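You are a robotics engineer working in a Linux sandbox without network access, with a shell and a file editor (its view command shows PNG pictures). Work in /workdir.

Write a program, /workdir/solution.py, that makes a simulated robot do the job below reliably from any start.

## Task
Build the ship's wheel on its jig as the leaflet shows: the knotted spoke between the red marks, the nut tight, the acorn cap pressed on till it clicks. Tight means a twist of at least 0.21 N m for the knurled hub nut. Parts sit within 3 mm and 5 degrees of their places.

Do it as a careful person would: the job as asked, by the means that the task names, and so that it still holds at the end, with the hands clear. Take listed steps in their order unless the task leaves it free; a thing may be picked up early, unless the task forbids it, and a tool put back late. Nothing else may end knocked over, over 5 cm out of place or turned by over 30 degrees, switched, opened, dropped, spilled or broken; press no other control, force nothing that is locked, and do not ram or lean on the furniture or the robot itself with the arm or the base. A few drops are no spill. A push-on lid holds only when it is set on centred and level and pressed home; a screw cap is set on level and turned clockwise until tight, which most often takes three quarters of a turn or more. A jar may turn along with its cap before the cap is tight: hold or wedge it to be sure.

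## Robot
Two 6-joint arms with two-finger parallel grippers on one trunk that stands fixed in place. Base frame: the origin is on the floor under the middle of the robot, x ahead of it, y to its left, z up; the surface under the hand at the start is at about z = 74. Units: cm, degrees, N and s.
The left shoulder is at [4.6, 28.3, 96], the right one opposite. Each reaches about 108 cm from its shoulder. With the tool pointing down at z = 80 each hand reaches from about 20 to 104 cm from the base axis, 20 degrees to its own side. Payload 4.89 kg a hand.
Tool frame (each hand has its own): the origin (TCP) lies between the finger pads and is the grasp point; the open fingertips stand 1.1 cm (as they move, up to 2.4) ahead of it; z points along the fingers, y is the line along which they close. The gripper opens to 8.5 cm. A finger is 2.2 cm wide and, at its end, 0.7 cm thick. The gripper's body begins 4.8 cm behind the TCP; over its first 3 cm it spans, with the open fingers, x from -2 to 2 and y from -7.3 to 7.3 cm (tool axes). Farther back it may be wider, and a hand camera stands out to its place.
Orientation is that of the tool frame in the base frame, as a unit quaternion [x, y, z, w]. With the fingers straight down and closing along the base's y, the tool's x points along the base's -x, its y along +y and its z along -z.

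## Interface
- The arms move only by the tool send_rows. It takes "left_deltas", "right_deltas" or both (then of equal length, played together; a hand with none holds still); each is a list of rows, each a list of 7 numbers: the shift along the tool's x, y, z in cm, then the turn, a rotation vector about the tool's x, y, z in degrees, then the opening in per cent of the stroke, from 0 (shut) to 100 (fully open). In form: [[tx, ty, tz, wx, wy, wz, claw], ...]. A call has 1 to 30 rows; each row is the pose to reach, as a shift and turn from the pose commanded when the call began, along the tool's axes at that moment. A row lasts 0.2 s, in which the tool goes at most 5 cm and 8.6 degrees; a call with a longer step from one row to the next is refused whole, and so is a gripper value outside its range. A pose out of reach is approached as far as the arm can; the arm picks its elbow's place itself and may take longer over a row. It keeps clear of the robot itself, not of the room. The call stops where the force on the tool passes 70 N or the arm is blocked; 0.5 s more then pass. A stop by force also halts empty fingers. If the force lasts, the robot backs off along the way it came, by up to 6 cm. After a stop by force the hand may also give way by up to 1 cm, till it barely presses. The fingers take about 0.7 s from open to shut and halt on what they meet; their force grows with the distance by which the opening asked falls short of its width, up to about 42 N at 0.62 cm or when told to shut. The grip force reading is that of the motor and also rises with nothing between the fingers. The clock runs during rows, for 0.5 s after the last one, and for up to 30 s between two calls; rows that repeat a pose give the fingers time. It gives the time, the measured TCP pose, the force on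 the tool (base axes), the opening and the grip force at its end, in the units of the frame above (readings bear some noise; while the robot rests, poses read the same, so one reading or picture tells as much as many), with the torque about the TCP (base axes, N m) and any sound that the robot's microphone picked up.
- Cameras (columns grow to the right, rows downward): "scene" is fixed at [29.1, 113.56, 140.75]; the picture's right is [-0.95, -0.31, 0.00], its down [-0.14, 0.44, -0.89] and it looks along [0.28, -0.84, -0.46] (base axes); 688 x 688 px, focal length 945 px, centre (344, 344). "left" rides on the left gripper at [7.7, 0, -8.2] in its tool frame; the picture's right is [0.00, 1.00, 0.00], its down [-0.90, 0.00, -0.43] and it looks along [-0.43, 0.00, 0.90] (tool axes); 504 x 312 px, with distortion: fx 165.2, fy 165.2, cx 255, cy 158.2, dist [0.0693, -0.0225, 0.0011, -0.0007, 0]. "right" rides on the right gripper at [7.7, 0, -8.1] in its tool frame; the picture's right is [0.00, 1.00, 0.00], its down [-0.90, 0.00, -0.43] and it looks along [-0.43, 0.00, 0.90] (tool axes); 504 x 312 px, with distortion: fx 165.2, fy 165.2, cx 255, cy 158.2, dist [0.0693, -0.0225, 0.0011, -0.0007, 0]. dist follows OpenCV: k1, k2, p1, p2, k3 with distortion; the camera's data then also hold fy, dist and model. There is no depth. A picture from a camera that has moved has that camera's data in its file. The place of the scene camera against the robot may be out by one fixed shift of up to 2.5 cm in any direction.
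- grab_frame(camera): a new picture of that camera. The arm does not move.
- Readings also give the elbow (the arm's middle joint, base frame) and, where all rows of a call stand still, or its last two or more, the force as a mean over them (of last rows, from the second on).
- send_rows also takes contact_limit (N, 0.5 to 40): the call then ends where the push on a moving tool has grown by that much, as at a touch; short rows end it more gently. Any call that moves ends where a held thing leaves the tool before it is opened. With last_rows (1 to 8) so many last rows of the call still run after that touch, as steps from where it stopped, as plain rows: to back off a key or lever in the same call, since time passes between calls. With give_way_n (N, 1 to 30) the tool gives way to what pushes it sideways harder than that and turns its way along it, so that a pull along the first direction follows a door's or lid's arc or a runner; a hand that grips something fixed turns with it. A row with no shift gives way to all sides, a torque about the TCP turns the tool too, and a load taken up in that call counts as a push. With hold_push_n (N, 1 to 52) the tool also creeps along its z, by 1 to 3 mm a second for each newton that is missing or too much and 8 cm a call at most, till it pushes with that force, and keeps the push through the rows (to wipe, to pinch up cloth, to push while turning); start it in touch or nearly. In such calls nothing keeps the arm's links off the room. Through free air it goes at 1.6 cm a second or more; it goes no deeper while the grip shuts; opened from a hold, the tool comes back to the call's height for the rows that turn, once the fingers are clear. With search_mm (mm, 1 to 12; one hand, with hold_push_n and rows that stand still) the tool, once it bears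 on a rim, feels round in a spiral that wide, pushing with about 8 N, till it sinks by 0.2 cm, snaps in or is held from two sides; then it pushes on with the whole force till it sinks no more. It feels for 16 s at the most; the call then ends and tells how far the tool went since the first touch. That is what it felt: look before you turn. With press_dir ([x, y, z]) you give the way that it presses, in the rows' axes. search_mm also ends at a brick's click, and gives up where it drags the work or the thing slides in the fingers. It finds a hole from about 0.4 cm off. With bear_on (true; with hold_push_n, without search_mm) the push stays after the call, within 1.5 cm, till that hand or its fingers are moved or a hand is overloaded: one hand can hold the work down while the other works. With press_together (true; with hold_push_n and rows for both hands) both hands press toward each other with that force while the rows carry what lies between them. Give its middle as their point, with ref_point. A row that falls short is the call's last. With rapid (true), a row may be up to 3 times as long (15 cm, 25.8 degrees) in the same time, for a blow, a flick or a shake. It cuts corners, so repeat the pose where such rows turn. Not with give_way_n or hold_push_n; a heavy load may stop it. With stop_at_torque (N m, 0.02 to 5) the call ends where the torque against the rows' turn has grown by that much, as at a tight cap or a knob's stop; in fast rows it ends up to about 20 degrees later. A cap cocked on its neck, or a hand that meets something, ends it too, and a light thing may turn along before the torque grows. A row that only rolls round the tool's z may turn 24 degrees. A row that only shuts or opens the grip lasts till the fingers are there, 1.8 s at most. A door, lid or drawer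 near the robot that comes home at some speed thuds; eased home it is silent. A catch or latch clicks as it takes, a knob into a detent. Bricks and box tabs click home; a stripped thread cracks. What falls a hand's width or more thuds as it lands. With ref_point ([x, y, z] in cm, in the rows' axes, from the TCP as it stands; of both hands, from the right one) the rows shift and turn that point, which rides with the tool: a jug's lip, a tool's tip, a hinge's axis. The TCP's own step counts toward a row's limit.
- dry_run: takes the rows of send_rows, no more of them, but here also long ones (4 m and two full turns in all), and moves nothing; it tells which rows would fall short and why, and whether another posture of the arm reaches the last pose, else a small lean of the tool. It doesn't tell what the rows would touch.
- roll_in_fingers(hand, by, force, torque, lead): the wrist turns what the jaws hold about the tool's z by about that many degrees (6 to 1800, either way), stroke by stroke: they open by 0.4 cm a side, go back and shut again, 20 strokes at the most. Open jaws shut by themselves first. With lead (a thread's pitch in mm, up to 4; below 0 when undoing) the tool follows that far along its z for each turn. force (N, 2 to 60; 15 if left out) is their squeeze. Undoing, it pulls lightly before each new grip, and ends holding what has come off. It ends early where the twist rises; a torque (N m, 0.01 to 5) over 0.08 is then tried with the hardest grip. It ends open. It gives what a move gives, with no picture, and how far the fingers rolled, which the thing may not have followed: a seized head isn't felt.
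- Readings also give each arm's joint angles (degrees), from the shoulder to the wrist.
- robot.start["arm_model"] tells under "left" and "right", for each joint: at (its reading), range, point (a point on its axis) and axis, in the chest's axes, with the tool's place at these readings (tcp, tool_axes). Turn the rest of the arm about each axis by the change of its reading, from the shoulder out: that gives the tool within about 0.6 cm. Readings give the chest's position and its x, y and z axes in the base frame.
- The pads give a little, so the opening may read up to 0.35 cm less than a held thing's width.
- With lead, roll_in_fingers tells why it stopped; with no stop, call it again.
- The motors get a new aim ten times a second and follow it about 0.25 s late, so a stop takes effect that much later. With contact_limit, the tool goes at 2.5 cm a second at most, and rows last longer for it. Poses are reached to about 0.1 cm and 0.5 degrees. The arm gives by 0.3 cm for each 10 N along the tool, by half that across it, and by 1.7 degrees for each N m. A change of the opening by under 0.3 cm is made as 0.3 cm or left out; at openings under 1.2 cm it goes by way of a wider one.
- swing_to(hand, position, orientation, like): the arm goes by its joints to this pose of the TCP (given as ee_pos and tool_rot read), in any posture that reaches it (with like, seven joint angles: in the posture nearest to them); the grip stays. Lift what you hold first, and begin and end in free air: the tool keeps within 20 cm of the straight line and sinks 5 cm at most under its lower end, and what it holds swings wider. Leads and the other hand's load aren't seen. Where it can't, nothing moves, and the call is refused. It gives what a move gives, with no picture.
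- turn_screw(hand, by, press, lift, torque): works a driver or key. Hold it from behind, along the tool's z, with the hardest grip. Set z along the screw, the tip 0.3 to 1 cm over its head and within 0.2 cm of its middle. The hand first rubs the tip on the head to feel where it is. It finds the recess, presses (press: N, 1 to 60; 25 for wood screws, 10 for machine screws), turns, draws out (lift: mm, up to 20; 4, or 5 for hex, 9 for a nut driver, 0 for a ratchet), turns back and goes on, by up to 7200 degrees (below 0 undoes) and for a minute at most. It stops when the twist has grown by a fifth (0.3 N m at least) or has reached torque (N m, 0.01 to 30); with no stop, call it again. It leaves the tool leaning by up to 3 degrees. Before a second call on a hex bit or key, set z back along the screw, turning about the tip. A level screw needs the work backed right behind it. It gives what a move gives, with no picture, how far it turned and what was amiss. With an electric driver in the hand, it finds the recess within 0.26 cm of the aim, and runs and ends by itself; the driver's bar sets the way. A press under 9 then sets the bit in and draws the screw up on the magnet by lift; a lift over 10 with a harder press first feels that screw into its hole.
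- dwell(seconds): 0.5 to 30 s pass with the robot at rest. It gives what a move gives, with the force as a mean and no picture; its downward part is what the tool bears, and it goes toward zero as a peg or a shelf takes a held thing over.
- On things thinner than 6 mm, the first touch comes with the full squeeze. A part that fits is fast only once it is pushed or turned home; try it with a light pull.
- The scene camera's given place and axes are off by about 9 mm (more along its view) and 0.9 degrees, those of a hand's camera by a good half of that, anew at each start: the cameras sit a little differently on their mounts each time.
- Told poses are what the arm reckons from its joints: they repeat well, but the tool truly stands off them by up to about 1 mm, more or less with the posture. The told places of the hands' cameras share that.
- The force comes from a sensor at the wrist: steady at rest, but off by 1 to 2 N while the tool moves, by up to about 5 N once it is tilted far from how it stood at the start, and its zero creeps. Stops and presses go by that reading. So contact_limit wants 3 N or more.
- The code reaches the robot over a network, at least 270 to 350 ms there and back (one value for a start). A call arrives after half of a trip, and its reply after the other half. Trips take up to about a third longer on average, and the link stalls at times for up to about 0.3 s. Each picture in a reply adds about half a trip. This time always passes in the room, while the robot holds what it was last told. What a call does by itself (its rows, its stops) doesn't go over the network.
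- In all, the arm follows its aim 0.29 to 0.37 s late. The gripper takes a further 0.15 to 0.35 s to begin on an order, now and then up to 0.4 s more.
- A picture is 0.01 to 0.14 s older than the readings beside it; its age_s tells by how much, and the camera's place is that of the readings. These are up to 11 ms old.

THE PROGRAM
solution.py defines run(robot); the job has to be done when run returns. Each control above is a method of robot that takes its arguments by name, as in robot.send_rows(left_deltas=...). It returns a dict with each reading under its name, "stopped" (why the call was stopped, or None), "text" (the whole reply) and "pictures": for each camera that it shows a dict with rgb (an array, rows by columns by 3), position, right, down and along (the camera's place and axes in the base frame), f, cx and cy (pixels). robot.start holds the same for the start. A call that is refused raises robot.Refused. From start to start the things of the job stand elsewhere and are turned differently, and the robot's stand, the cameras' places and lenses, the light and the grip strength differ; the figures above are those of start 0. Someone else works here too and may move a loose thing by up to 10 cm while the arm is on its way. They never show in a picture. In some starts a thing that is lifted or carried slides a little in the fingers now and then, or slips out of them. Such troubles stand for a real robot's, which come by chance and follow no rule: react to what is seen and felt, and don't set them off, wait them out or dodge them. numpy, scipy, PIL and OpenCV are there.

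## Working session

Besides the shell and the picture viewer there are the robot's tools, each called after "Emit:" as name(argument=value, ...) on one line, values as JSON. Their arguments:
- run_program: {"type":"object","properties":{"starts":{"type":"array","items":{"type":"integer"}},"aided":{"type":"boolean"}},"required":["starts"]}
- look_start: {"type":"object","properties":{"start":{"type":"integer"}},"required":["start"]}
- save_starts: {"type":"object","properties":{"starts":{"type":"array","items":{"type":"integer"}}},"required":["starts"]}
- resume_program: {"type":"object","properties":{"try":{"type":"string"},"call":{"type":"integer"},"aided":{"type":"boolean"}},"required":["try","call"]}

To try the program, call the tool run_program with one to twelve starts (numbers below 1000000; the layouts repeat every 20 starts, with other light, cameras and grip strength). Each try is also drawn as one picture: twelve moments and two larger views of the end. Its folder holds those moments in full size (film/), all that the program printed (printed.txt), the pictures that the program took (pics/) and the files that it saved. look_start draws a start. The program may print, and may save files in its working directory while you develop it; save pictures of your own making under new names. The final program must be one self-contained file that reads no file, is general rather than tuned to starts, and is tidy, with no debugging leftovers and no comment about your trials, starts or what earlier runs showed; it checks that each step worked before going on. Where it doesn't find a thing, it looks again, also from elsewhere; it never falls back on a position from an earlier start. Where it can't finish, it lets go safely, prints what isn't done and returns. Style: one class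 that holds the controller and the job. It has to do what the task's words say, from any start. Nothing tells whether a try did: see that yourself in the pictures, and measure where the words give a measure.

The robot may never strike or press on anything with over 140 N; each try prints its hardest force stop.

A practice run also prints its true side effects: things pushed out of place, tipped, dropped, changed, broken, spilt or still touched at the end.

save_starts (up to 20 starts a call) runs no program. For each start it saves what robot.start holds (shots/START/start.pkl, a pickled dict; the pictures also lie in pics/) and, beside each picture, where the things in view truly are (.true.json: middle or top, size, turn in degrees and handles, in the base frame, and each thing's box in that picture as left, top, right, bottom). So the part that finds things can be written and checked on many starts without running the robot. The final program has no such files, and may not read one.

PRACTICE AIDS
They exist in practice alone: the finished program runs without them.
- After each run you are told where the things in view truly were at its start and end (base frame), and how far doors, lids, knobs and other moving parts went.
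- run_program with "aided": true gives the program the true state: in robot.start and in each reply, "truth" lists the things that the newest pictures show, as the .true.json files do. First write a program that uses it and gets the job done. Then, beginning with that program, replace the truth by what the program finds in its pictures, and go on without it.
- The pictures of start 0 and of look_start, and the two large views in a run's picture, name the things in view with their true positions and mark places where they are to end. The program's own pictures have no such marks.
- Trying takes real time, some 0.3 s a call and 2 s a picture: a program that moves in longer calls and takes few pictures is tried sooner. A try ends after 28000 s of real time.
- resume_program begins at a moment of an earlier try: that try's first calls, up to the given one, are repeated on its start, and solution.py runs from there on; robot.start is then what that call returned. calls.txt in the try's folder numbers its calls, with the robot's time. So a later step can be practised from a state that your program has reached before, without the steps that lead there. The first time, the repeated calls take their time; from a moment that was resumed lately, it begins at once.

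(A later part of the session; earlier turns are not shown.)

```bash
cd /workdir; ls; ls dev; cat dev/p1_shapes.py
```

```text
dev
pics
runs
shots
solution.py
start0
tmp
__pycache__
ba.py
base.py
geo.py
m1.py
m2.py
m3.py
m4.py
m5.py
p1_shapes.py
p2_vision.py
reach.py
t1.py
xlib.py
"""Builds the ship's wheel on its jig, in the order of the leaflet.

Each part is found by fitting its known edges to the hand cameras' pictures, is measured again in
the fingers right over its place, is lowered by feel, and is looked at once more after release.
Lengths are in cm, angles in degrees, poses are 4 x 4 matrices in the base frame.
"""
from itertools import product
from types import SimpleNamespace

import cv2
import numpy as np
from numpy.linalg import inv, norm
from scipy.optimize import least_squares
from scipy.spatial.transform import Rotation

HANDS = ("left", "right")
TABLE = 74.0            # rough height of the work top
TRAY = 1.2              # the tray's mat above the work top
JIG_HEIGHT = 1.4        # the jig's face above the mat
JIG_RADIUS = 13.5
SEAT = 0.8              # undersides of spokes and rim pieces above the jig's face
PLATE_SEAT = 2.6        # underside of the hub plate above the jig's face
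STUD_TOP = 6.55
STROKE = 8.5            # the gripper's full opening
FINGER_TIP = 2.4        # nearly shut fingertips ahead of the TCP


# ---------------------------------------------------------------- poses

def frame(position=(0, 0, 0), yaw=0.0, pitch=0.0, roll=0.0):
    pose = np.eye(4)
    pose[:3, :3] = Rotation.from_euler("ZYX", [yaw, pitch, roll], degrees=True).as_matrix()
    pose[:3, 3] = position
    return pose


def from_twist(twist):
    """The pose given by a shift and a rotation vector."""
    pose = np.eye(4)
    pose[:3, :3] = Rotation.from_rotvec(twist[3:6], degrees=True).as_matrix()
    pose[:3, 3] = twist[:3]
    return pose


def to_twist(pose):
    return np.r_[pose[:3, 3], Rotation.from_matrix(pose[:3, :3]).as_rotvec(degrees=True)]


def carry(pose, points):
    return np.asarray(points, float) @ pose[:3, :3].T + pose[:3, 3]


def raised(pose, height):
    return frame((0, 0, height)) @ pose


def heading(pose):
    """The turn about the vertical, taken from the y axis, which stays level when a tool tilts."""
    return np.degrees(np.arctan2(-pose[0, 1], pose[1, 1]))


def lean(pose):
    return np.degrees(np.arccos(np.clip(pose[2, 2], -1, 1)))


def wrap(angle):
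    return (angle + 180.0) % 360.0 - 180.0


def polar(radius, angle, height=0.0):
    return np.array([radius * np.cos(np.radians(angle)), radius * np.sin(np.radians(angle)), height])


DOWN = frame(pitch=180)


# ---------------------------------------------------------------- shapes of the parts
# edges: rows of a point and a tangent.  turned: outlines of round bodies, which depend on the eye.
# solids: convex bodies, each as ten bounding planes, that hide what lies behind them.

def line(a, b, count):
    a, b = np.array(a, float), np.array(b, float)
    along = (np.arange(count)[:, None] + 1.0) / (count + 1.0)
    return np.hstack([a + (b - a) * along, np.tile((b - a) / norm(b - a), (count, 1))])


def outline(corners, spacing):
    pairs = zip(corners, corners[1:] + corners[:1])
    return np.vstack([line(a, b, max(1, round(norm(np.subtract(a, b)) / spacing))) for a, b in pairs])


def arc(radius, height, count, start=0.0, end=360.0, centre=0.0):
    angles = start + (end - start) * (np.arange(count) + 0.5) / count
    return np.array([np.r_[polar(radius, a, height) + (centre, 0, 0), polar(1, a + 90)] for a in angles])


def prism_edges(profile, half_width, spacing):
    """Edges of a profile in the xz plane that is drawn out along y."""
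    sides = [outline([(x, y, z) for x, z in profile], spacing) for y in (-half_width, half_width)]
    count = max(1, round(2 * half_width / spacing))
    return np.vstack(sides + [line((x, -half_width, z), (x, half_width, z), count) for x, z in profile])


def block(low, high):
    planes = np.c_[np.vstack([np.eye(3), -np.eye(3)]), np.r_[high, np.negative(low)] - 0.03]
    return np.vstack([planes, planes[:4]])


def post(radius, bottom, top, centre=0.0):
    sides = [np.r_[polar(1, a), 0.92 * radius + centre * polar(1, a)[0]] for a in range(0, 360, 45)]
    return np.array(sides + [[0, 0, 1, top - 0.03], [0, 0, -1, -bottom - 0.03]])


def turned(origin, axis, stations, radii):
    radii = np.broadcast_to(radii, len(stations)).astype(float)
    return np.array(origin, float), np.array(axis, float), np.c_[stations, radii, np.gradient(radii, stations)]


def shape(edges, solids, round_bodies=()):
    return SimpleNamespace(edges=np.vstack(edges), solids=np.array(solids), turned=list(round_bodies))


def moved_solids(solids, pose):
    normals = solids[..., :3] @ pose[:3, :3].T
    return np.concatenate([normals, (solids[..., 3] + normals @ pose[:3, 3])[..., None]], -1)


def moved(body, pose):
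    turn = pose[:3, :3]
    return shape([np.hstack([carry(pose, body.edges[:, :3]), body.edges[:, 3:] @ turn.T])],
                 moved_solids(body.solids, pose),
                 [(carry(pose, origin), turn @ axis, profile) for origin, axis, profile in body.turned])


def joined(bodies):
    return shape([b.edges for b in bodies], np.vstack([b.solids for b in bodies]),
                 [t for b in bodies for t in b.turned])


def jig_shape():
    """Origin on the hub's axis at the jig's face, x toward the red marks."""
    fork = [(-1.78, 0), (1.78, 0), (1.78, 1.35), (1.06, 1.35), (1.06, 0.78), (-1.06, 0.78), (-1.06, 1.35), (-1.78, 1.35)]
    cradle = moved(shape([prism_edges(fork, 0.49, 0.7)],
                         [block((-1.78, -0.49, 0), (1.78, 0.49, 0.78)), block((1.06, -0.49, 0), (1.78, 0.49, 1.35)),
                          block((-1.78, -0.49, 0), (-1.06, 0.49, 1.35))]), frame((12.57, 0, 0), 90))
    pin = shape([np.zeros((0, 6))], [post(0.28, 0, 2.2, 3.4)], [turned((3.4, 0, 0), (0, 0, 1), [1.1, 1.4, 1.7], 0.28)])
    marks = [outline([(5.2, -1.55, 0), (7.77, 0, 0), (5.2, 1.55, 0)], 0.4)]
    marks += [outline([(11.88, 1.91 * s, 0), (12.89, 1.91 * s, 0), (12.89, 4.0 * s, 0), (11.88, 4.0 * s, 0)], 0.4)
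              for s in (-1, 1)]
    disc = shape([arc(JIG_RADIUS, 0, 160), arc(4.37, 0.72, 48), arc(4.39, 0, 48), arc(2.05, 2.41, 24)] + marks,
                 [post(JIG_RADIUS, -JIG_HEIGHT, 0), post(4.37, 0, 0.72), post(2.05, 0, 2.41), post(0.43, 0, STUD_TOP)],
                 [turned((0, 0, 0), (0, 0, 1), np.linspace(3.0, 6.2, 9), 0.39)])
    return joined([disc] + [moved(b, frame(yaw=a)) for a in range(0, 360, 45) for b in (cradle, pin)])


def spoke_shape(knotted):
    """As it lies on the wheel: origin on the hub's axis, level with the underside, x toward the handle."""
    notched = [(8.39, 0.05), (13.24, 0.05), (13.24, 1.8), (11.83, 1.8), (11.83, 0.91), (9.3, 0.91), (9.3, 1.8), (8.39, 1.8)]
    root = [(2.3, 0.05), (4.57, 0.05), (4.57, 1.8), (2.3, 1.8)]
    bodies = [turned((0, 0, 0.92), (1, 0, 0), [6.0, 6.4, 6.8, 7.2, 7.6], [0.70, 0.775, 0.775, 0.695, 0.615])]
    if not knotted:
        bodies.append(turned((0, 0, 0.92), (1, 0, 0), [13.7, 14.2, 14.8, 15.4, 16.0, 16.5, 17.0],
                             [0.54, 0.57, 0.66, 0.77, 0.83, 0.81, 0.675]))
    return shape([prism_edges(notched, 0.99, 0.45), prism_edges(root, 0.775, 0.45), arc(0.325, 1.8, 16, centre=3.4)],
                 [block((2.3, -0.775, 0), (4.57, 0.775, 1.8)), block((8.39, -0.99, 0), (13.24, 0.99, 0.91)),
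                  block((8.39, -0.99, 0), (9.3, 0.99, 1.8)), block((11.83, -0.99, 0), (13.24, 0.99, 1.8)),
                  block((4.5, -0.45, 0.45), (8.4, 0.45, 1.4)), block((13.2, -0.45, 0.45), (17.2, 0.45, 1.4))], bodies)


def rim_shape():
    """As it lies on the wheel: origin on the hub's axis, level with the underside, x through its middle."""
    inner, outer, lap, top, joint, shoulder = 9.39, 11.75, 0.95, 2.16, 0.09, 1.09

    def end(radius, setback):
        return 22.5 - np.degrees(np.arcsin(setback / radius))

    edges = [arc(r, top, 12, -21, 21) for r in (10.34, 10.85)]
    for r in (inner, outer):
        far, near = end(r, joint), end(r, shoulder)
        edges += [arc(r, top, 18, -far, far), arc(r, 0.05, 10, -near, near)]
        for s in (-1, 1):
            edges += [arc(r, lap, 2, s * near, s * far), line(polar(r, s * far, lap), polar(r, s * far, top), 3),
                      line(polar(r, s * near, 0), polar(r, s * near, lap), 2)]
    for s, (setback, z) in product((-1, 1), ((joint, top), (joint, lap), (shoulder, 0.05))):
        edges.append(line(polar(inner, s * end(inner, setback), z), polar(outer, s * end(outer, setback), z), 6))
    solids = []
    for bottom, setback in ((lap, joint), (0, shoulder)):
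        for a in (-16.9, -5.6, 5.6, 16.9):
            slab = moved_solids(block((inner + 0.02, -1.3, bottom), (outer - 0.08, 1.3, top)), frame(yaw=a))
            slab[6:8] = [np.r_[polar(1, s * 112.5), -setback - 0.03] for s in (-1, 1)]
            solids.append(slab)
    return shape(edges, solids)


def plate_shape():
    return shape([arc(4.22, 0.38, 56), arc(4.22, 0.05, 40), arc(1.42, 1.5, 24), arc(1.42, 0.45, 16), arc(0.5, 1.5, 16)],
                 [post(4.22, 0, 0.38), post(1.42, 0, 1.5)], [turned((0, 0, 0), (0, 0, 1), [0.7, 0.95, 1.2], 1.42)])


def nut_shape():
    return shape([arc(1.65, 1.2, 40), arc(1.65, 0.05, 32), arc(0.41, 1.2, 20)], [post(1.65, 0, 1.2)],
                 [turned((0, 0, 0), (0, 0, 1), [0.3, 0.6, 0.9], 1.68)])


def cap_shape():
    """The dome is a ball: a turned body without an axis of its own."""
    return shape([arc(0.88, 0.05, 24)], [post(0.88, 0, 1.3)],
                 [turned((0, 0, 0), (0, 0, 1), [0.3, 0.55, 0.8, 1.05], 0.88), turned((0, 0, 1.27), (0, 0, 0), [0, 1], 0.88)])


def gripper_solids(width):
    """What the fingers and their links hide, in the tool frame."""
    half = width / 2
    tip = FINGER_TIP + 0.2 - 1.3 * (width / STROKE) ** 3
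    return np.array([block((-1.3, half - 0.12, -3), (1.3, half + 1.5, tip)),
                     block((-1.3, -half - 1.5, -3), (1.3, 0.12 - half, tip)),
                     block((-2.3, -8, -12), (2.3, 8, tip - 3.9))])


def part_kind(body, middle, length, width, height, grip_at, grip_turns):
    return SimpleNamespace(shape=body, middle=np.array([middle, 0, height / 2]), length=length, width=width, height=height,
                           grip_at=grip_at, grip_turns=grip_turns, is_round=len(grip_turns) > 2)


JIG = jig_shape()
ANY_TURN = tuple(range(0, 360, 30))
KINDS = {
    "king spoke": part_kind(spoke_shape(True), 9.9, 15.4, 2.0, 1.8, 9.5, (0, 180)),
    "spoke": part_kind(spoke_shape(False), 9.9, 15.2, 2.0, 1.8, 9.5, (0, 180)),
    "rim piece": part_kind(rim_shape(), 10.25, 9.0, 2.4, 2.2, 10.55, (90, 270)),
    "hub plate": part_kind(plate_shape(), 0, 8.45, 2.85, 1.5, 0, ANY_TURN),
    "nut": part_kind(nut_shape(), 0, 3.4, 3.35, 1.2, 0, ANY_TURN),
    "cap": part_kind(cap_shape(), 0, 1.8, 1.8, 2.15, 0, ANY_TURN),
}
```

```bash
cd /workdir; cat dev/p2_vision.py
```

```text
# ---------------------------------------------------------------- fitting shapes to pictures

def told_pose(picture):
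    u, _, vt = np.linalg.svd(np.column_stack([picture["right"], picture["down"], picture["along"]]))
    pose = np.eye(4)
    pose[:3, :3] = u @ vt
    pose[:3, 3] = picture["position"]
    return pose


def make_view(picture, correction, mount, width):
    """A hand camera's picture with its corrected pose and the channels that edges are sought in."""
    told = told_pose(picture)
    rgb = np.asarray(picture["rgb"], np.float32)
    gain = 110.0 / max(np.percentile(rgb[:200].mean(2), 70), 20.0)
    channels = gain * np.dstack([rgb.mean(2), 1.6 * (rgb[..., 0] - rgb[..., 1]), rgb[..., 1] - rgb[..., 2]])
    tool = told @ inv(mount)
    return SimpleNamespace(told=told, pose=told @ correction, tool=tool, rgb=rgb * np.float32(gain),
                           channels=channels.astype(np.float32), dist=np.array(picture.get("dist", np.zeros(5)), float),
                           focal=np.array([picture["f"], picture.get("fy", picture["f"])]),
                           centre=np.array([picture["cx"], picture["cy"]]) - 0.5,
                           fingers=moved_solids(gripper_solids(width), tool))


def project(view, points):
    """Pixels of points; what is behind the camera or far off its axis lands outside the picture."""
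    local = (points - view.pose[:3, 3]) @ view.pose[:3, :3]
    depth = np.maximum(local[..., 2], 1e-3)
    x, y = local[..., 0] / depth, local[..., 1] / depth
    k1, k2, p1, p2, k3 = view.dist
    r2 = np.minimum(x * x + y * y, 2.8)
    radial = 1 + r2 * (k1 + r2 * (k2 + r2 * k3))
    pixels = np.stack([x * radial + 2 * p1 * x * y + p2 * (r2 + 2 * x * x),
                       y * radial + 2 * p2 * x * y + p1 * (r2 + 2 * y * y)], -1) * view.focal + view.centre
    return np.where((r2 < 2.8)[..., None], pixels, -50.0)


def inside(view, pixels, margin=4):
    return np.all((pixels > margin) & (pixels < np.array(view.rgb.shape[1::-1]) - 1 - margin), -1)


def sample(image, pixels, mode=cv2.INTER_LINEAR):
    pixels = np.asarray(pixels, np.float32)
    return cv2.remap(image, pixels[..., 0], pixels[..., 1], mode, borderMode=cv2.BORDER_REPLICATE)


def hidden(points, eye, solids):
    covered = np.zeros(len(points), bool)
    for first in range(0, len(solids), 16):
        planes = solids[first:first + 16]
        normals = planes[..., :3].reshape(-1, 3).T
        room = planes[..., 3].ravel() - points @ normals
        rate = (eye - points) @ normals
        rate[np.abs(rate) < 1e-9] = 1e-9
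        at, rate = (room / rate).reshape(len(points), len(planes), 10), rate.reshape(len(points), len(planes), 10)
        covered |= (np.where(rate < 0, at, 0).max(2) < np.where(rate > 0, at, 1).min(2)).any(1)
    return covered


def contour(origin, axis, profile, eye):
    """Where the lines of sight graze a turned body."""
    station, radius, slope = profile.T
    ball = not axis.any()
    height = (eye - origin) @ axis
    toward = eye - origin - height * axis
    distance = norm(toward) + 1e-9
    toward = toward / distance
    side = np.cross((0, 0, 1) if ball else axis, toward) + 1e-9
    side /= norm(side)
    if ball:
        up, sine = np.cross(toward, side), radius[0] / distance
        a = np.linspace(0.1, np.pi - 0.1, 16)[:, None]
        ring = sine * toward + np.sqrt(1 - sine * sine) * (np.cos(a) * side + np.sin(a) * up)
        return np.hstack([origin + radius[0] * ring, np.cos(a) * up - np.sin(a) * side])
    cosine = (radius + slope * (height - station)) / distance
    rows = []
    for sign in (-1, 1):
        out = cosine[:, None] * toward + sign * np.sqrt(np.maximum(1 - cosine ** 2, 0))[:, None] * side
        rows.append(np.hstack([origin + station[:, None] * axis + radius[:, None] * out,
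                               axis + slope[:, None] * out])[np.abs(cosine) < 1])
    return np.vstack(rows)


def visible_edges(view, body, pose, blockers=()):
    """The edge samples of a body, in its own frame, that this view can show."""
    to_body = inv(pose)
    eye = carry(to_body, view.pose[:3, 3])
    edges = np.vstack([body.edges] + [contour(*t, eye) for t in body.turned])
    edges = edges[inside(view, project(view, carry(pose, edges[:, :3])))]
    for solids in [body.solids] + [moved_solids(s, to_body) for s in (view.fingers, *blockers)]:
        edges = edges[~hidden(edges[:, :3], eye, solids)]
    return edges


def pixel_normals(view, points, tangents):
    pixels = project(view, points)
    along = project(view, points + 0.01 * tangents) - pixels
    along /= norm(along, axis=-1, keepdims=True) + 1e-12
    return pixels, np.stack([-along[..., 1], along[..., 0]], -1)


def nearest_edges(view, pixels, normals, reach):
    """For each pixel, the offset along its normal of the likeliest edge, and how clear that edge is."""
    count = 2 * int(np.ceil(2.2 * reach + 1.5))
    steps = 0.5 * np.arange(-count, count + 1)
    across = pixels[:, None] + steps[:, None] * normals[:, None]
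    along = (normals[:, ::-1] * (1, -1))[:, None]
    values = sum(sample(view.channels, across + k * along, cv2.INTER_CUBIC) for k in (-1, 0, 1)) / 3
    slope = norm(values[:, 3:] + values[:, 2:-1] - values[:, 1:-2] - values[:, :-3], axis=2) / 2
    steps = (steps[3:] + steps[:-3]) / 2
    peak = (slope[:, 1:-1] >= slope[:, 2:]) & (slope[:, 1:-1] > slope[:, :-2])
    merit = np.sqrt(slope[:, 1:-1]) * peak * np.exp(-0.5 * (steps[1:-1] / reach) ** 2)
    row, best = np.arange(len(pixels)), merit.argmax(1) + 1
    before, top, after = slope[row, best - 1], slope[row, best], slope[row, best + 1]
    between = np.clip(0.5 * (before - after) / np.minimum(before - 2 * top + after, -1e-6), -0.5, 0.5)
    return steps[best] + 0.5 * between, np.clip((top - 5) / 15, 0, 1) * (merit.max(1) > 0)


def fit(view, body, pose, pivot, slack, blockers=(), reaches=(3, 2, 1.4, 1, 0.8), start=np.zeros(6)):
    """Moves a body till its edges lie on the picture's.

    It shifts along and turns about the axes of pivot, each as freely as slack says. The result's
    match is the share of its visible edges that the picture bears out.
    """
    local, twist = inv(pivot) @ pose, np.array(start, float)
    stiffness = np.diag(1.0 / np.square(slack))
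    for reach in reaches:
        now = pivot @ from_twist(twist) @ local
        edges = visible_edges(view, body, now, blockers)
        if len(edges) < 12:
            return SimpleNamespace(pose=now, match=0.0, count=len(edges))
        points = carry(now, edges[:, :3])
        pixels, normals = pixel_normals(view, points, edges[:, 3:] @ now[:3, :3].T)
        offset, clear = nearest_edges(view, pixels, normals, reach)
        pull = np.column_stack([((project(view, points + 1e-3 * axis) - pixels) * normals).sum(1) / 1e-3
                                for axis in pivot[:3, :3].T])
        lever = carry(inv(pivot), points) - twist[:3]
        jacobian = np.hstack([pull, np.radians(np.cross(lever, pull))])
        step = np.zeros(6)
        for _ in range(6):
            weight = 2.0 * clear / (1 + ((jacobian @ step - offset) / (0.4 * reach)) ** 2)
            step = np.linalg.solve(jacobian.T @ (jacobian * weight[:, None]) + stiffness,
                                   jacobian.T @ (weight * offset) - stiffness @ twist)
        twist += step
    match = np.mean(np.minimum(2 * clear, 1) * (np.abs(jacobian @ step - offset) < 0.6))
    return SimpleNamespace(pose=pivot @ from_twist(twist) @ local, match=float(match), count=len(edges))


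def search(view, body, pose, pivot, slack, spans, blockers=(), tries=4):
    """As fit, from the most promising of a grid of twists; spans holds the values of each component."""
    twists = np.array(list(product(*spans)), float)
    edges = visible_edges(view, body, pose, blockers)
    if len(edges) < 12:
        return fit(view, body, pose, pivot, slack, blockers)
    edges = edges[::1 + len(edges) // 120]
    local = inv(pivot) @ pose
    turns = pivot[:3, :3] @ Rotation.from_rotvec(twists[:, 3:], degrees=True).as_matrix()
    points = carry(local, edges[:, :3]) @ turns.transpose(0, 2, 1) + carry(pivot, twists[:, :3])[:, None]
    pixels, normals = pixel_normals(view, points, edges[:, 3:] @ local[:3, :3].T @ turns.transpose(0, 2, 1))
    smooth = cv2.GaussianBlur(view.channels, (0, 0), 1.0)
    slope = norm(sample(smooth, pixels + 1.3 * normals) - sample(smooth, pixels - 1.3 * normals), axis=2)
    merit = (np.minimum(slope, 30) * inside(view, pixels)).mean(1)
    step = np.array([abs(span[1] - span[0]) if len(span) > 1 else 1.0 for span in spans])
    results = [fit(view, body, pose, pivot, slack, blockers)]
    for _ in range(tries):
        best = twists[merit.argmax()]
        results.append(fit(view, body, pose, pivot, slack, blockers, (2, 1.4, 1, 0.8), best))
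        merit[np.all(np.abs(twists - best) < 1.5 * step, 1)] = 0
    return max(results, key=lambda result: result.match * min(result.count, len(edges)))


def span(half, step):
    return np.arange(-half, half + step / 2, step)


# ---------------------------------------------------------------- finding things in a view from above

CELL = 0.2


def plan_view(view, centre, half_size, height):
    """The picture as seen from straight above, if all of it lay at this height. Rows run along x."""
    x, y = np.meshgrid(centre[0] + span(half_size[0], CELL), centre[1] + span(half_size[1], CELL), indexing="ij")
    points = np.dstack([x, y, np.full_like(x, height)])
    pixels = project(view, points)
    coarse = points[::3, ::3]
    covered = hidden(coarse.reshape(-1, 3), view.pose[:3, 3], view.fingers).reshape(coarse.shape[:2])
    covered = np.kron(cv2.dilate(covered.astype(np.uint8), np.ones((3, 3))), np.ones((3, 3)))[:x.shape[0], :x.shape[1]]
    colour = np.log(sample(cv2.GaussianBlur(view.rgb, (0, 0), 0.6), pixels) + 8)
    return SimpleNamespace(points=points, seen=inside(view, pixels, 2) & (covered == 0), light=colour.mean(2),
                           red=colour[..., 0] - colour[..., 1], yellow=colour[..., 1] - colour[..., 2])


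def ring(inner, outer):
    axis = span(CELL * np.ceil(outer / CELL), CELL)
    radius = np.hypot(*np.meshgrid(axis, axis))
    return ((radius >= inner) & (radius <= outer)).astype(np.float32)


def mean_under(plan, values, kernel, least=0.6):
    """The mean of the seen values under a kernel, at each cell; nan where too little is seen."""
    kernel = kernel / kernel.sum()
    share, total = (cv2.filter2D(image.astype(np.float32), -1, kernel, borderType=cv2.BORDER_CONSTANT)
                    for image in (plan.seen, values * plan.seen))
    return np.where(share > least, total / np.maximum(share, 1e-3), np.nan)


def peaks(score, least, spacing, most):
    score, found = np.nan_to_num(score, nan=-9.0).astype(np.float32), []
    while len(found) < most and score.max() > least:
        cell = np.unravel_index(score.argmax(), score.shape)
        found.append(cell)
        cv2.circle(score, (int(cell[1]), int(cell[0])), int(spacing / CELL), -9.0, -1)
    return found


def find_jig(view, near, half_size):
    """The jig's pose: a warm disc on a grey mat, turned so that its red marks match. None if it isn't there."""
    plan = plan_view(view, near, (half_size, half_size), near[2])
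    warm = np.minimum(plan.yellow + plan.red, np.percentile((plan.yellow + plan.red)[plan.seen], 15) + 0.4)
    score = mean_under(plan, warm, ring(11.5, 13.2), 0.45) - mean_under(plan, warm, ring(13.8, 15.5), 0.45)
    marks = np.array([(5.8, -0.6, 0), (5.8, 0.6, 0), (6.6, 0, 0), (12.4, 3, 0), (12.4, -3, 0)])
    for cell in peaks(score, 0.12, 5, 3):
        centre = plan.points[cell]
        poses = [frame(centre, yaw) for yaw in range(0, 360, 2)]
        spots = np.array([carry(pose, marks) for pose in poses])
        redness = sample(plan.red * plan.seen, ((spots - plan.points[0, 0])[..., 1::-1]) / CELL).mean(1)
        pose = poses[redness.argmax()]
        found = fit(view, JIG, pose, pose, (1, 1, 1, 1, 1, 3), reaches=(5, 4, 3, 2, 1.4, 1, 0.8))
        if found.match > 0.4 and redness.max() > np.median(redness) + 0.15:
            return found.pose
    return None


def footprint(name):
    """Corners of a wooden part's outline from above, about its middle."""
    if name == "rim piece":
        corners = [polar(r, a)[:2] for r, angles in ((9.4, span(22, 5.5)), (11.75, -span(22, 5.5))) for a in angles]
    else:
        half = [(2.3, 0.8), (4.6, 0.8), (5, 0.6), (6.6, 0.8), (8.3, 0.6), (8.4, 1), (13.2, 1), (13.3, 0.55), (16.2, 0.85), (17.5, 0.4)]
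        corners = half + [(x, -y) for x, y in half[::-1]]
    return np.array(corners) - KINDS[name].middle[:2]


def wood_guesses(plan, wood, name):
    """Places and turns at which the outline of a wooden part fits the wood-coloured cells."""
    size = 2 * int((KINDS[name].length / 2 + 1.5) / CELL) + 1
    scores, yaws = [], range(0, 360 if name == "rim piece" else 180, 6)
    for yaw in yaws:
        corners = footprint(name) @ frame(yaw=yaw)[:2, :2].T / CELL + size // 2
        core = cv2.fillPoly(np.zeros((size, size), np.float32), [np.int32(16 * corners[:, ::-1])], 1.0, shift=4)
        around = cv2.dilate(core, np.uint8(ring(0, 1.0))) - cv2.dilate(core, np.uint8(ring(0, 0.3)))
        scores.append(mean_under(plan, wood, core, 0.75) - 0.8 * mean_under(plan, wood, around))
    scores = np.nan_to_num(scores, nan=-9.0)
    return [(plan.points[cell], yaws[scores[:, cell[0], cell[1]].argmax()]) for cell in peaks(scores.max(0), 0.42, 2.2, 14)]


def mat_colours(plan, jig):
    """Each cell's colour against that of the mat round the jig."""
    radius = norm(plan.points[..., :2] - jig[:2, 3], axis=2)
    close = plan.seen & (radius > JIG_RADIUS + 0.7) & (radius < 2 * JIG_RADIUS)
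    if close.sum() < 200:
        close = plan.seen
    warm = plan.red + plan.yellow
    mat = close & (warm < np.percentile(warm[close], 25))
    return (plan.red - np.median(plan.red[mat]), plan.yellow - np.median(plan.yellow[mat]),
            plan.light - np.percentile(plan.light[mat], 70))


def part_guesses(plan, jig, names):
    """Rough places and turns of things that look like these parts."""
    red, yellow, light = mat_colours(plan, jig)
    off_jig = norm(plan.points[..., :2] - jig[:2, 3], axis=2) > JIG_RADIUS
    glare = np.clip((light - 0.3) / 0.15, 0, 1) * off_jig
    wood = np.maximum(np.clip((red - 0.3 * yellow - 0.12) / 0.2, 0, 1), glare)
    brass = np.maximum(np.clip((yellow - 0.7 * red - 0.15) / 0.2, 0, 1), glare)
    guesses = []
    for name in {"spoke" if "spoke" in name else name for name in names}:
        if name == "nut":
            bright = mean_under(plan, light, ring(0.6, 1.3)) - mean_under(plan, light, ring(0, 0.25))
            cells = peaks(bright - 3 * mean_under(plan, np.maximum(red, yellow), ring(0.6, 1.3)), 0.25, 1.5, 3)
        elif KINDS[name].is_round:
            radius = KINDS[name].length / 2
            cells = peaks(mean_under(plan, brass, ring(0, radius))
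                          - mean_under(plan, np.maximum(brass, wood), ring(radius + 0.5, radius + 1.3)), 0.4, radius + 1, 3)
        else:
            guesses += [(name, *guess) for guess in wood_guesses(plan, wood, name)]
            continue
        guesses += [(name, plan.points[cell], 0) for cell in cells]
    return guesses


def has_knot(view, pose):
    """Whether most of a spoke's handle is pale cord rather than wood."""
    def redness(stations):
        spots = np.array([[(x, y, 1.5) for x in stations] for y in span(0.45, 0.15)])
        colour = np.log(sample(view.rgb, project(view, carry(pose, spots))) + 8)
        return colour[..., 0] - colour[..., 1]
    return np.median(redness(np.linspace(14.6, 16.2, 9))) < 0.55 * np.percentile(redness(np.linspace(5.8, 8.0, 9)), 70)


def lying_pose(name, middle, yaw, floor):
    return frame((middle[0], middle[1], floor), yaw) @ frame((-KINDS[name].middle[0], 0, 0))


def fit_lying(view, name, pose, spread=0.6, blockers=()):
    """Fits a part that rests on something level near this pose."""
    kind = KINDS[name]
    pivot = frame(carry(pose, kind.middle), heading(pose))
    turns = [0] if kind.is_round else span(10 * spread, 2)
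    spans = (span(spread, 0.15), span(spread, 0.15), [0], [0], [0], turns)
    return search(view, kind.shape, pose, pivot, (1, 1, 0.04, 0.3, 0.3, 1e-3 if kind.is_round else 10), spans, blockers, 2)
```

```bash
cd /workdir; cat dev/reach.py; cat dev/xlib.py; cat dev/t1.py; cat solution.py
```

```text
import pickle, numpy as np, sys
sys.path.insert(0,'/workdir/dev')
from xlib import *
s=pickle.load(open('/workdir/shots/0/start.pkl','rb'))
def arm(h):
    m=s['arm_model'][h]; P=np.array(m['point'])+s['chest position']; A=np.array(m['axis']); tcp=np.array(m['tcp'])+s['chest position']
    n=A[1]; flat=lambda v: v-n*(v@n)
    z=Rot.from_quat(s[h+'_tool_rot']).as_matrix()[:,2]
    w=P[6]+z*((P[5]-P[6])@z)
    return dict(base=np.r_[P[0][:2],P[1][2]],off=(w-P[0])@n,l1=np.linalg.norm(flat(P[3]-P[1])),l2=np.linalg.norm(flat(P[4]-P[3])),l3=np.linalg.norm(flat(w-P[4])),l4=(tcp-w)@z)
AR={h:arm(h) for h in('left','right')}
def stretch(h,p,R):
    a=AR[h]; w=np.array(p)-a['l4']*R[:,2]-a['base']; d=np.hypot(*w[:2]); ang=np.arctan2(w[1],w[0])-np.arcsin(a['off']/d)
    n=np.array([-np.sin(ang),np.cos(ang),0]); u=np.cross(R[:,2],n); u/=np.linalg.norm(u)
    v=w-a['l3']*u-a['off']*n
    roll=np.degrees(np.arctan2(R[:,1]@u,-R[:,0]@u))
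    return np.linalg.norm(v),roll,np.degrees(ang)
if __name__=='__main__':
    print(AR)
    print(stretch('left',[71,6,86],O(90)),stretch('left',[66,6,83],O(0,30)),stretch('right',[65,-10,82],O(-90,30)))
    for J in [(85.5,10),(85.5,-10),(85.5,-5),(80.5,10),(80.5,0),(80.5,5),(75.5,-5),(75.5,0),(70.5,-10),(70.5,5)]:
        print('J',J)
        def need(h,p,yaw):
            for t in range(0,60,5):
                for sg in(1,-1):
                    if stretch(h,p,O(yaw,sg*t))[0]<80.9: return t*sg
            return 99
        for h in('left','right'):
            print('  ',h[0],'spoke',[need(h,np.r_[J,80]+Rz(a)@[9.5,0,0],a) for a in range(0,360,45)],'rim',[need(h,np.r_[J,80]+Rz(a+22.5)@[10.6,0,0],a+112.5) for a in range(0,360,45)],'hub',need(h,np.r_[J,84],np.degrees(np.arctan2(J[1]-AR[h]['base'][1],J[0]-6))))
        def roll(h,p,yaw):
            for t in range(0,60,5):
                if stretch(h,p,Ry(-t)@O(yaw))[0]<80.9: return t
            return 99
        print('     pick roll: spokes',[roll('left',[J[0]+x,J[1]+29.7,78],90) for x in np.arange(7)*4.9-14.7],'rims',[roll('right',[J[0]+x+.35,J[1]+y,78],90) for y in(-21.5,-33.5) for x in(-5.4,.8,7,13.2)],'cap',roll('left',[J[0]+12.5,J[1]+16.5,78],0))
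import numpy as np, pickle, os, time
from scipy.spatial.transform import Rotation as Rot
R0=np.array([[-1,0,0],[0,1,0],[0,0,-1.]])
def Rz(a): return Rot.from_euler('z',a,degrees=True).as_matrix()
def Ry(a): return Rot.from_euler('y',a,degrees=True).as_matrix()
def Rx(a): return Rot.from_euler('x',a,degrees=True).as_matrix()
def O(yaw=0,tilt=0,roll=0): return Rz(yaw)@Ry(-tilt)@Rx(roll)@R0
CAM=np.array([7.7,0,-8.2])
class C:
    def __init__(s,robot):
        s.r=robot; s.last=robot.start
        s.cmd={h:(np.array(robot.start[h+'_ee_pos']),Rot.from_quat(robot.start[h+'_tool_rot']).as_matrix()) for h in('left','right')}
        s.claw={h:min(100,robot.start[h+'_grip_width']/8.5*100) for h in('left','right')}; s.log=[]
    def sync(s,h,o):
        s.last=o; s.cmd[h]=(np.array(o[h+'_ee_pos']),Rot.from_quat(o[h+'_tool_rot']).as_matrix())
    def show(s,h,o,tag=''):
        print(tag,h,o[h+'_ee_pos'],o['stopped'],'F',o[h+'_ft_force'],o.get(h+'_mean force'),'M',o[h+'_moment'],'w',o[h+'_grip_width'],o[h+'_finger_force'],'q',o[h+'_joint angles'],o['clock'],[l for l in o['text'].split('\n') if not l.startswith(('left','right','chest','clock'))])
    def go(s,h,p=None,R=None,claw=None,step=3,hold=2,**kw):
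        p0,Ra=s.cmd[h]; p=p0 if p is None else np.array(p,float); R=Ra if R is None else R
        if claw is not None: s.claw[h]=claw
        d=Ra.T@(p-p0); w=Rot.from_matrix(Ra.T@R).as_rotvec(degrees=True)
        n=min(30-hold,int(max(1,np.ceil(np.linalg.norm(d)/step),np.ceil(np.linalg.norm(w)/8))))
        rows=[list(d*k/n)+list(w*k/n)+[s.claw[h]] for k in range(1,n+1)]
        rows+= [rows[-1]]*hold
        o=s.r.send_rows(**{h+'_deltas':rows},**kw); s.last=o
        s.cmd[h]=(p,R)
        if o['stopped'] or np.linalg.norm(p-o[h+'_ee_pos'])>0.6 or 'hold_push_n' in kw or 'give_way_n' in kw: s.sync(h,o)
        s.show(h,o,str(p.round(2)))
        return o
    def cam(s,h,p,R): return s.go(h,np.array(p)-R@CAM,R)
    def snap(s,h,tag):
        o=s.r.grab_frame(camera=h)
        print('snap',len(s.log),tag)
        s.log.append(dict(tag=tag,h=h,pic=dict(o['pictures'][h]),last={k:v for k,v in s.last.items() if k not in('pictures',)},truth=o.get('truth')))
        pickle.dump(s.log,open('log.pkl','wb'))
        return o
import pickle,time,sys
exec(open('/workdir/dev/p1_shapes.py').read()+open('/workdir/dev/p2_vision.py').read())
def overlay(view,items,sc=3):
    im=cv2.resize(np.clip(view.rgb*1.2,0,255).astype(np.uint8),None,fx=sc,fy=sc,interpolation=cv2.INTER_CUBIC)
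    for body,pose,col,*bl in items:
        e=visible_edges(view,body,pose,bl[0] if bl else ())
        for a in project(view,carry(pose,e[:,:3])): cv2.circle(im,tuple(((a+.5)*sc-.5).round().astype(int).tolist()),1,col,-1)
    return im[:,:,::-1]
def tool(last,h):
    T=np.eye(4); T[:3,:3]=Rotation.from_quat(last[h+'_tool_rot']).as_matrix(); T[:3,3]=last[h+'_ee_pos']; return T
if __name__=='__main__':
  for i in range(20):
    s=pickle.load(open(f'/workdir/shots/{i}/start.pkl','rb'))
    for h in HANDS:
        p=s['pictures'][h]; v=make_view(p,np.eye(4),inv(tool(s,h))@told_pose(p),8.5)
        t=time.time(); J=find_jig(v,(75,0,76.6),40)
        print(i,h,None if J is None else (to_twist(J).round(1),round(fit(v,JIG,J,J,(1,1,1,1,1,1)).match,2)),round(time.time()-t,2))
import sys; sys.path.insert(0,'/workdir/dev')
from xlib import *
def run(robot):
    c=C(robot)
    n=np.array([0.866,-0.026,-0.5])
    c.go('left',[80,20,100],O(0,65))
    for p in ([97.9,22.3,85.2],[98,12,85.2],[101.4,2,93.1],[101.5,-7.6,93.2]):
        c.cam('left',np.array(p)-n*13.5+[-1,0,-2],O(0,65)); c.cam('left',np.array(p)-n*11+[-1,0,-2],O(0,65)); c.snap('left','leaf')
    c.go('left',[80,5,98],O(0,30))
    J=np.array([70.5,6,0])
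    def jig(h,sg):
        for yaw,tilt,r,z in [(0,0,7,95),(0,0,0,97),(60,0,6,95),(120,0,6,95),(120,0,3,94),(60,25,12,90),(0,25,13,89),(0,35,10,88),(-60,25,12,90),(-60,0,6,95),(-120,0,6,95),(-120,0,3,94),(-60,-25,-2,97),(0,-25,-2,97)]:
            c.cam(h,J+Rz(yaw)@[-r,0,z],O(yaw,tilt)); c.snap(h,'jig')
    jig('left',1)
    c.go('left',[68,6,90],O(0,0))
    c.go('left',[66,6,90],O(0,50)); c.cam('left',[54,6,83],O(0,50)); c.snap('left','jiglow')
    c.cam('left',[60,6,84],O(0,55)); c.snap('left','jiglow')
    c.go('left',[66,21,90],O(0,50)); c.cam('left',[51,21,81],O(0,50)); c.snap('left','platelow')
    c.go('left',[66,21,90],O(0,50)); c.go('left',[80,21,90],O(0,50));  c.cam('left',[76,21.5,82],O(0,50)); c.snap('left','caplow')
    c.go('left',[80,21,92],O(0,30))
    c.go('left',[62,35,90],O(0,50)); c.cam('left',[49,35,80],O(0,50)); c.snap('left','spokelow')
    c.go('left',[60,35,98],O(0,0))
    c.go('right',[65,-10,98],O(0,0))
    jig('right',-1)
    c.go('right',[66,-16,92],O(0,0))
    for p in ([57.5,-12.5,87],[65,-16.5,87],[65,-28.5,87],[71,-22,87],[58,-25,87]):
        c.cam('right',p,O(0,0)); c.snap('right','parts')
    c.go('right',[66,-14,92],O(0,50)); c.cam('right',[51,-14,81],O(0,50)); c.snap('right','nutlow')
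    c.cam('right',[58,-16.5,81],O(0,50)); c.snap('right','rimlow')
    c.cam('right',[58,-28.5,81],O(0,50)); c.snap('right','rimlow')
    c.go('right',[66,-25,92],O(0,0))
    for w in (100,60,30,0):
        c.go('right',claw=w,hold=5); c.snap('right','fingers')
```

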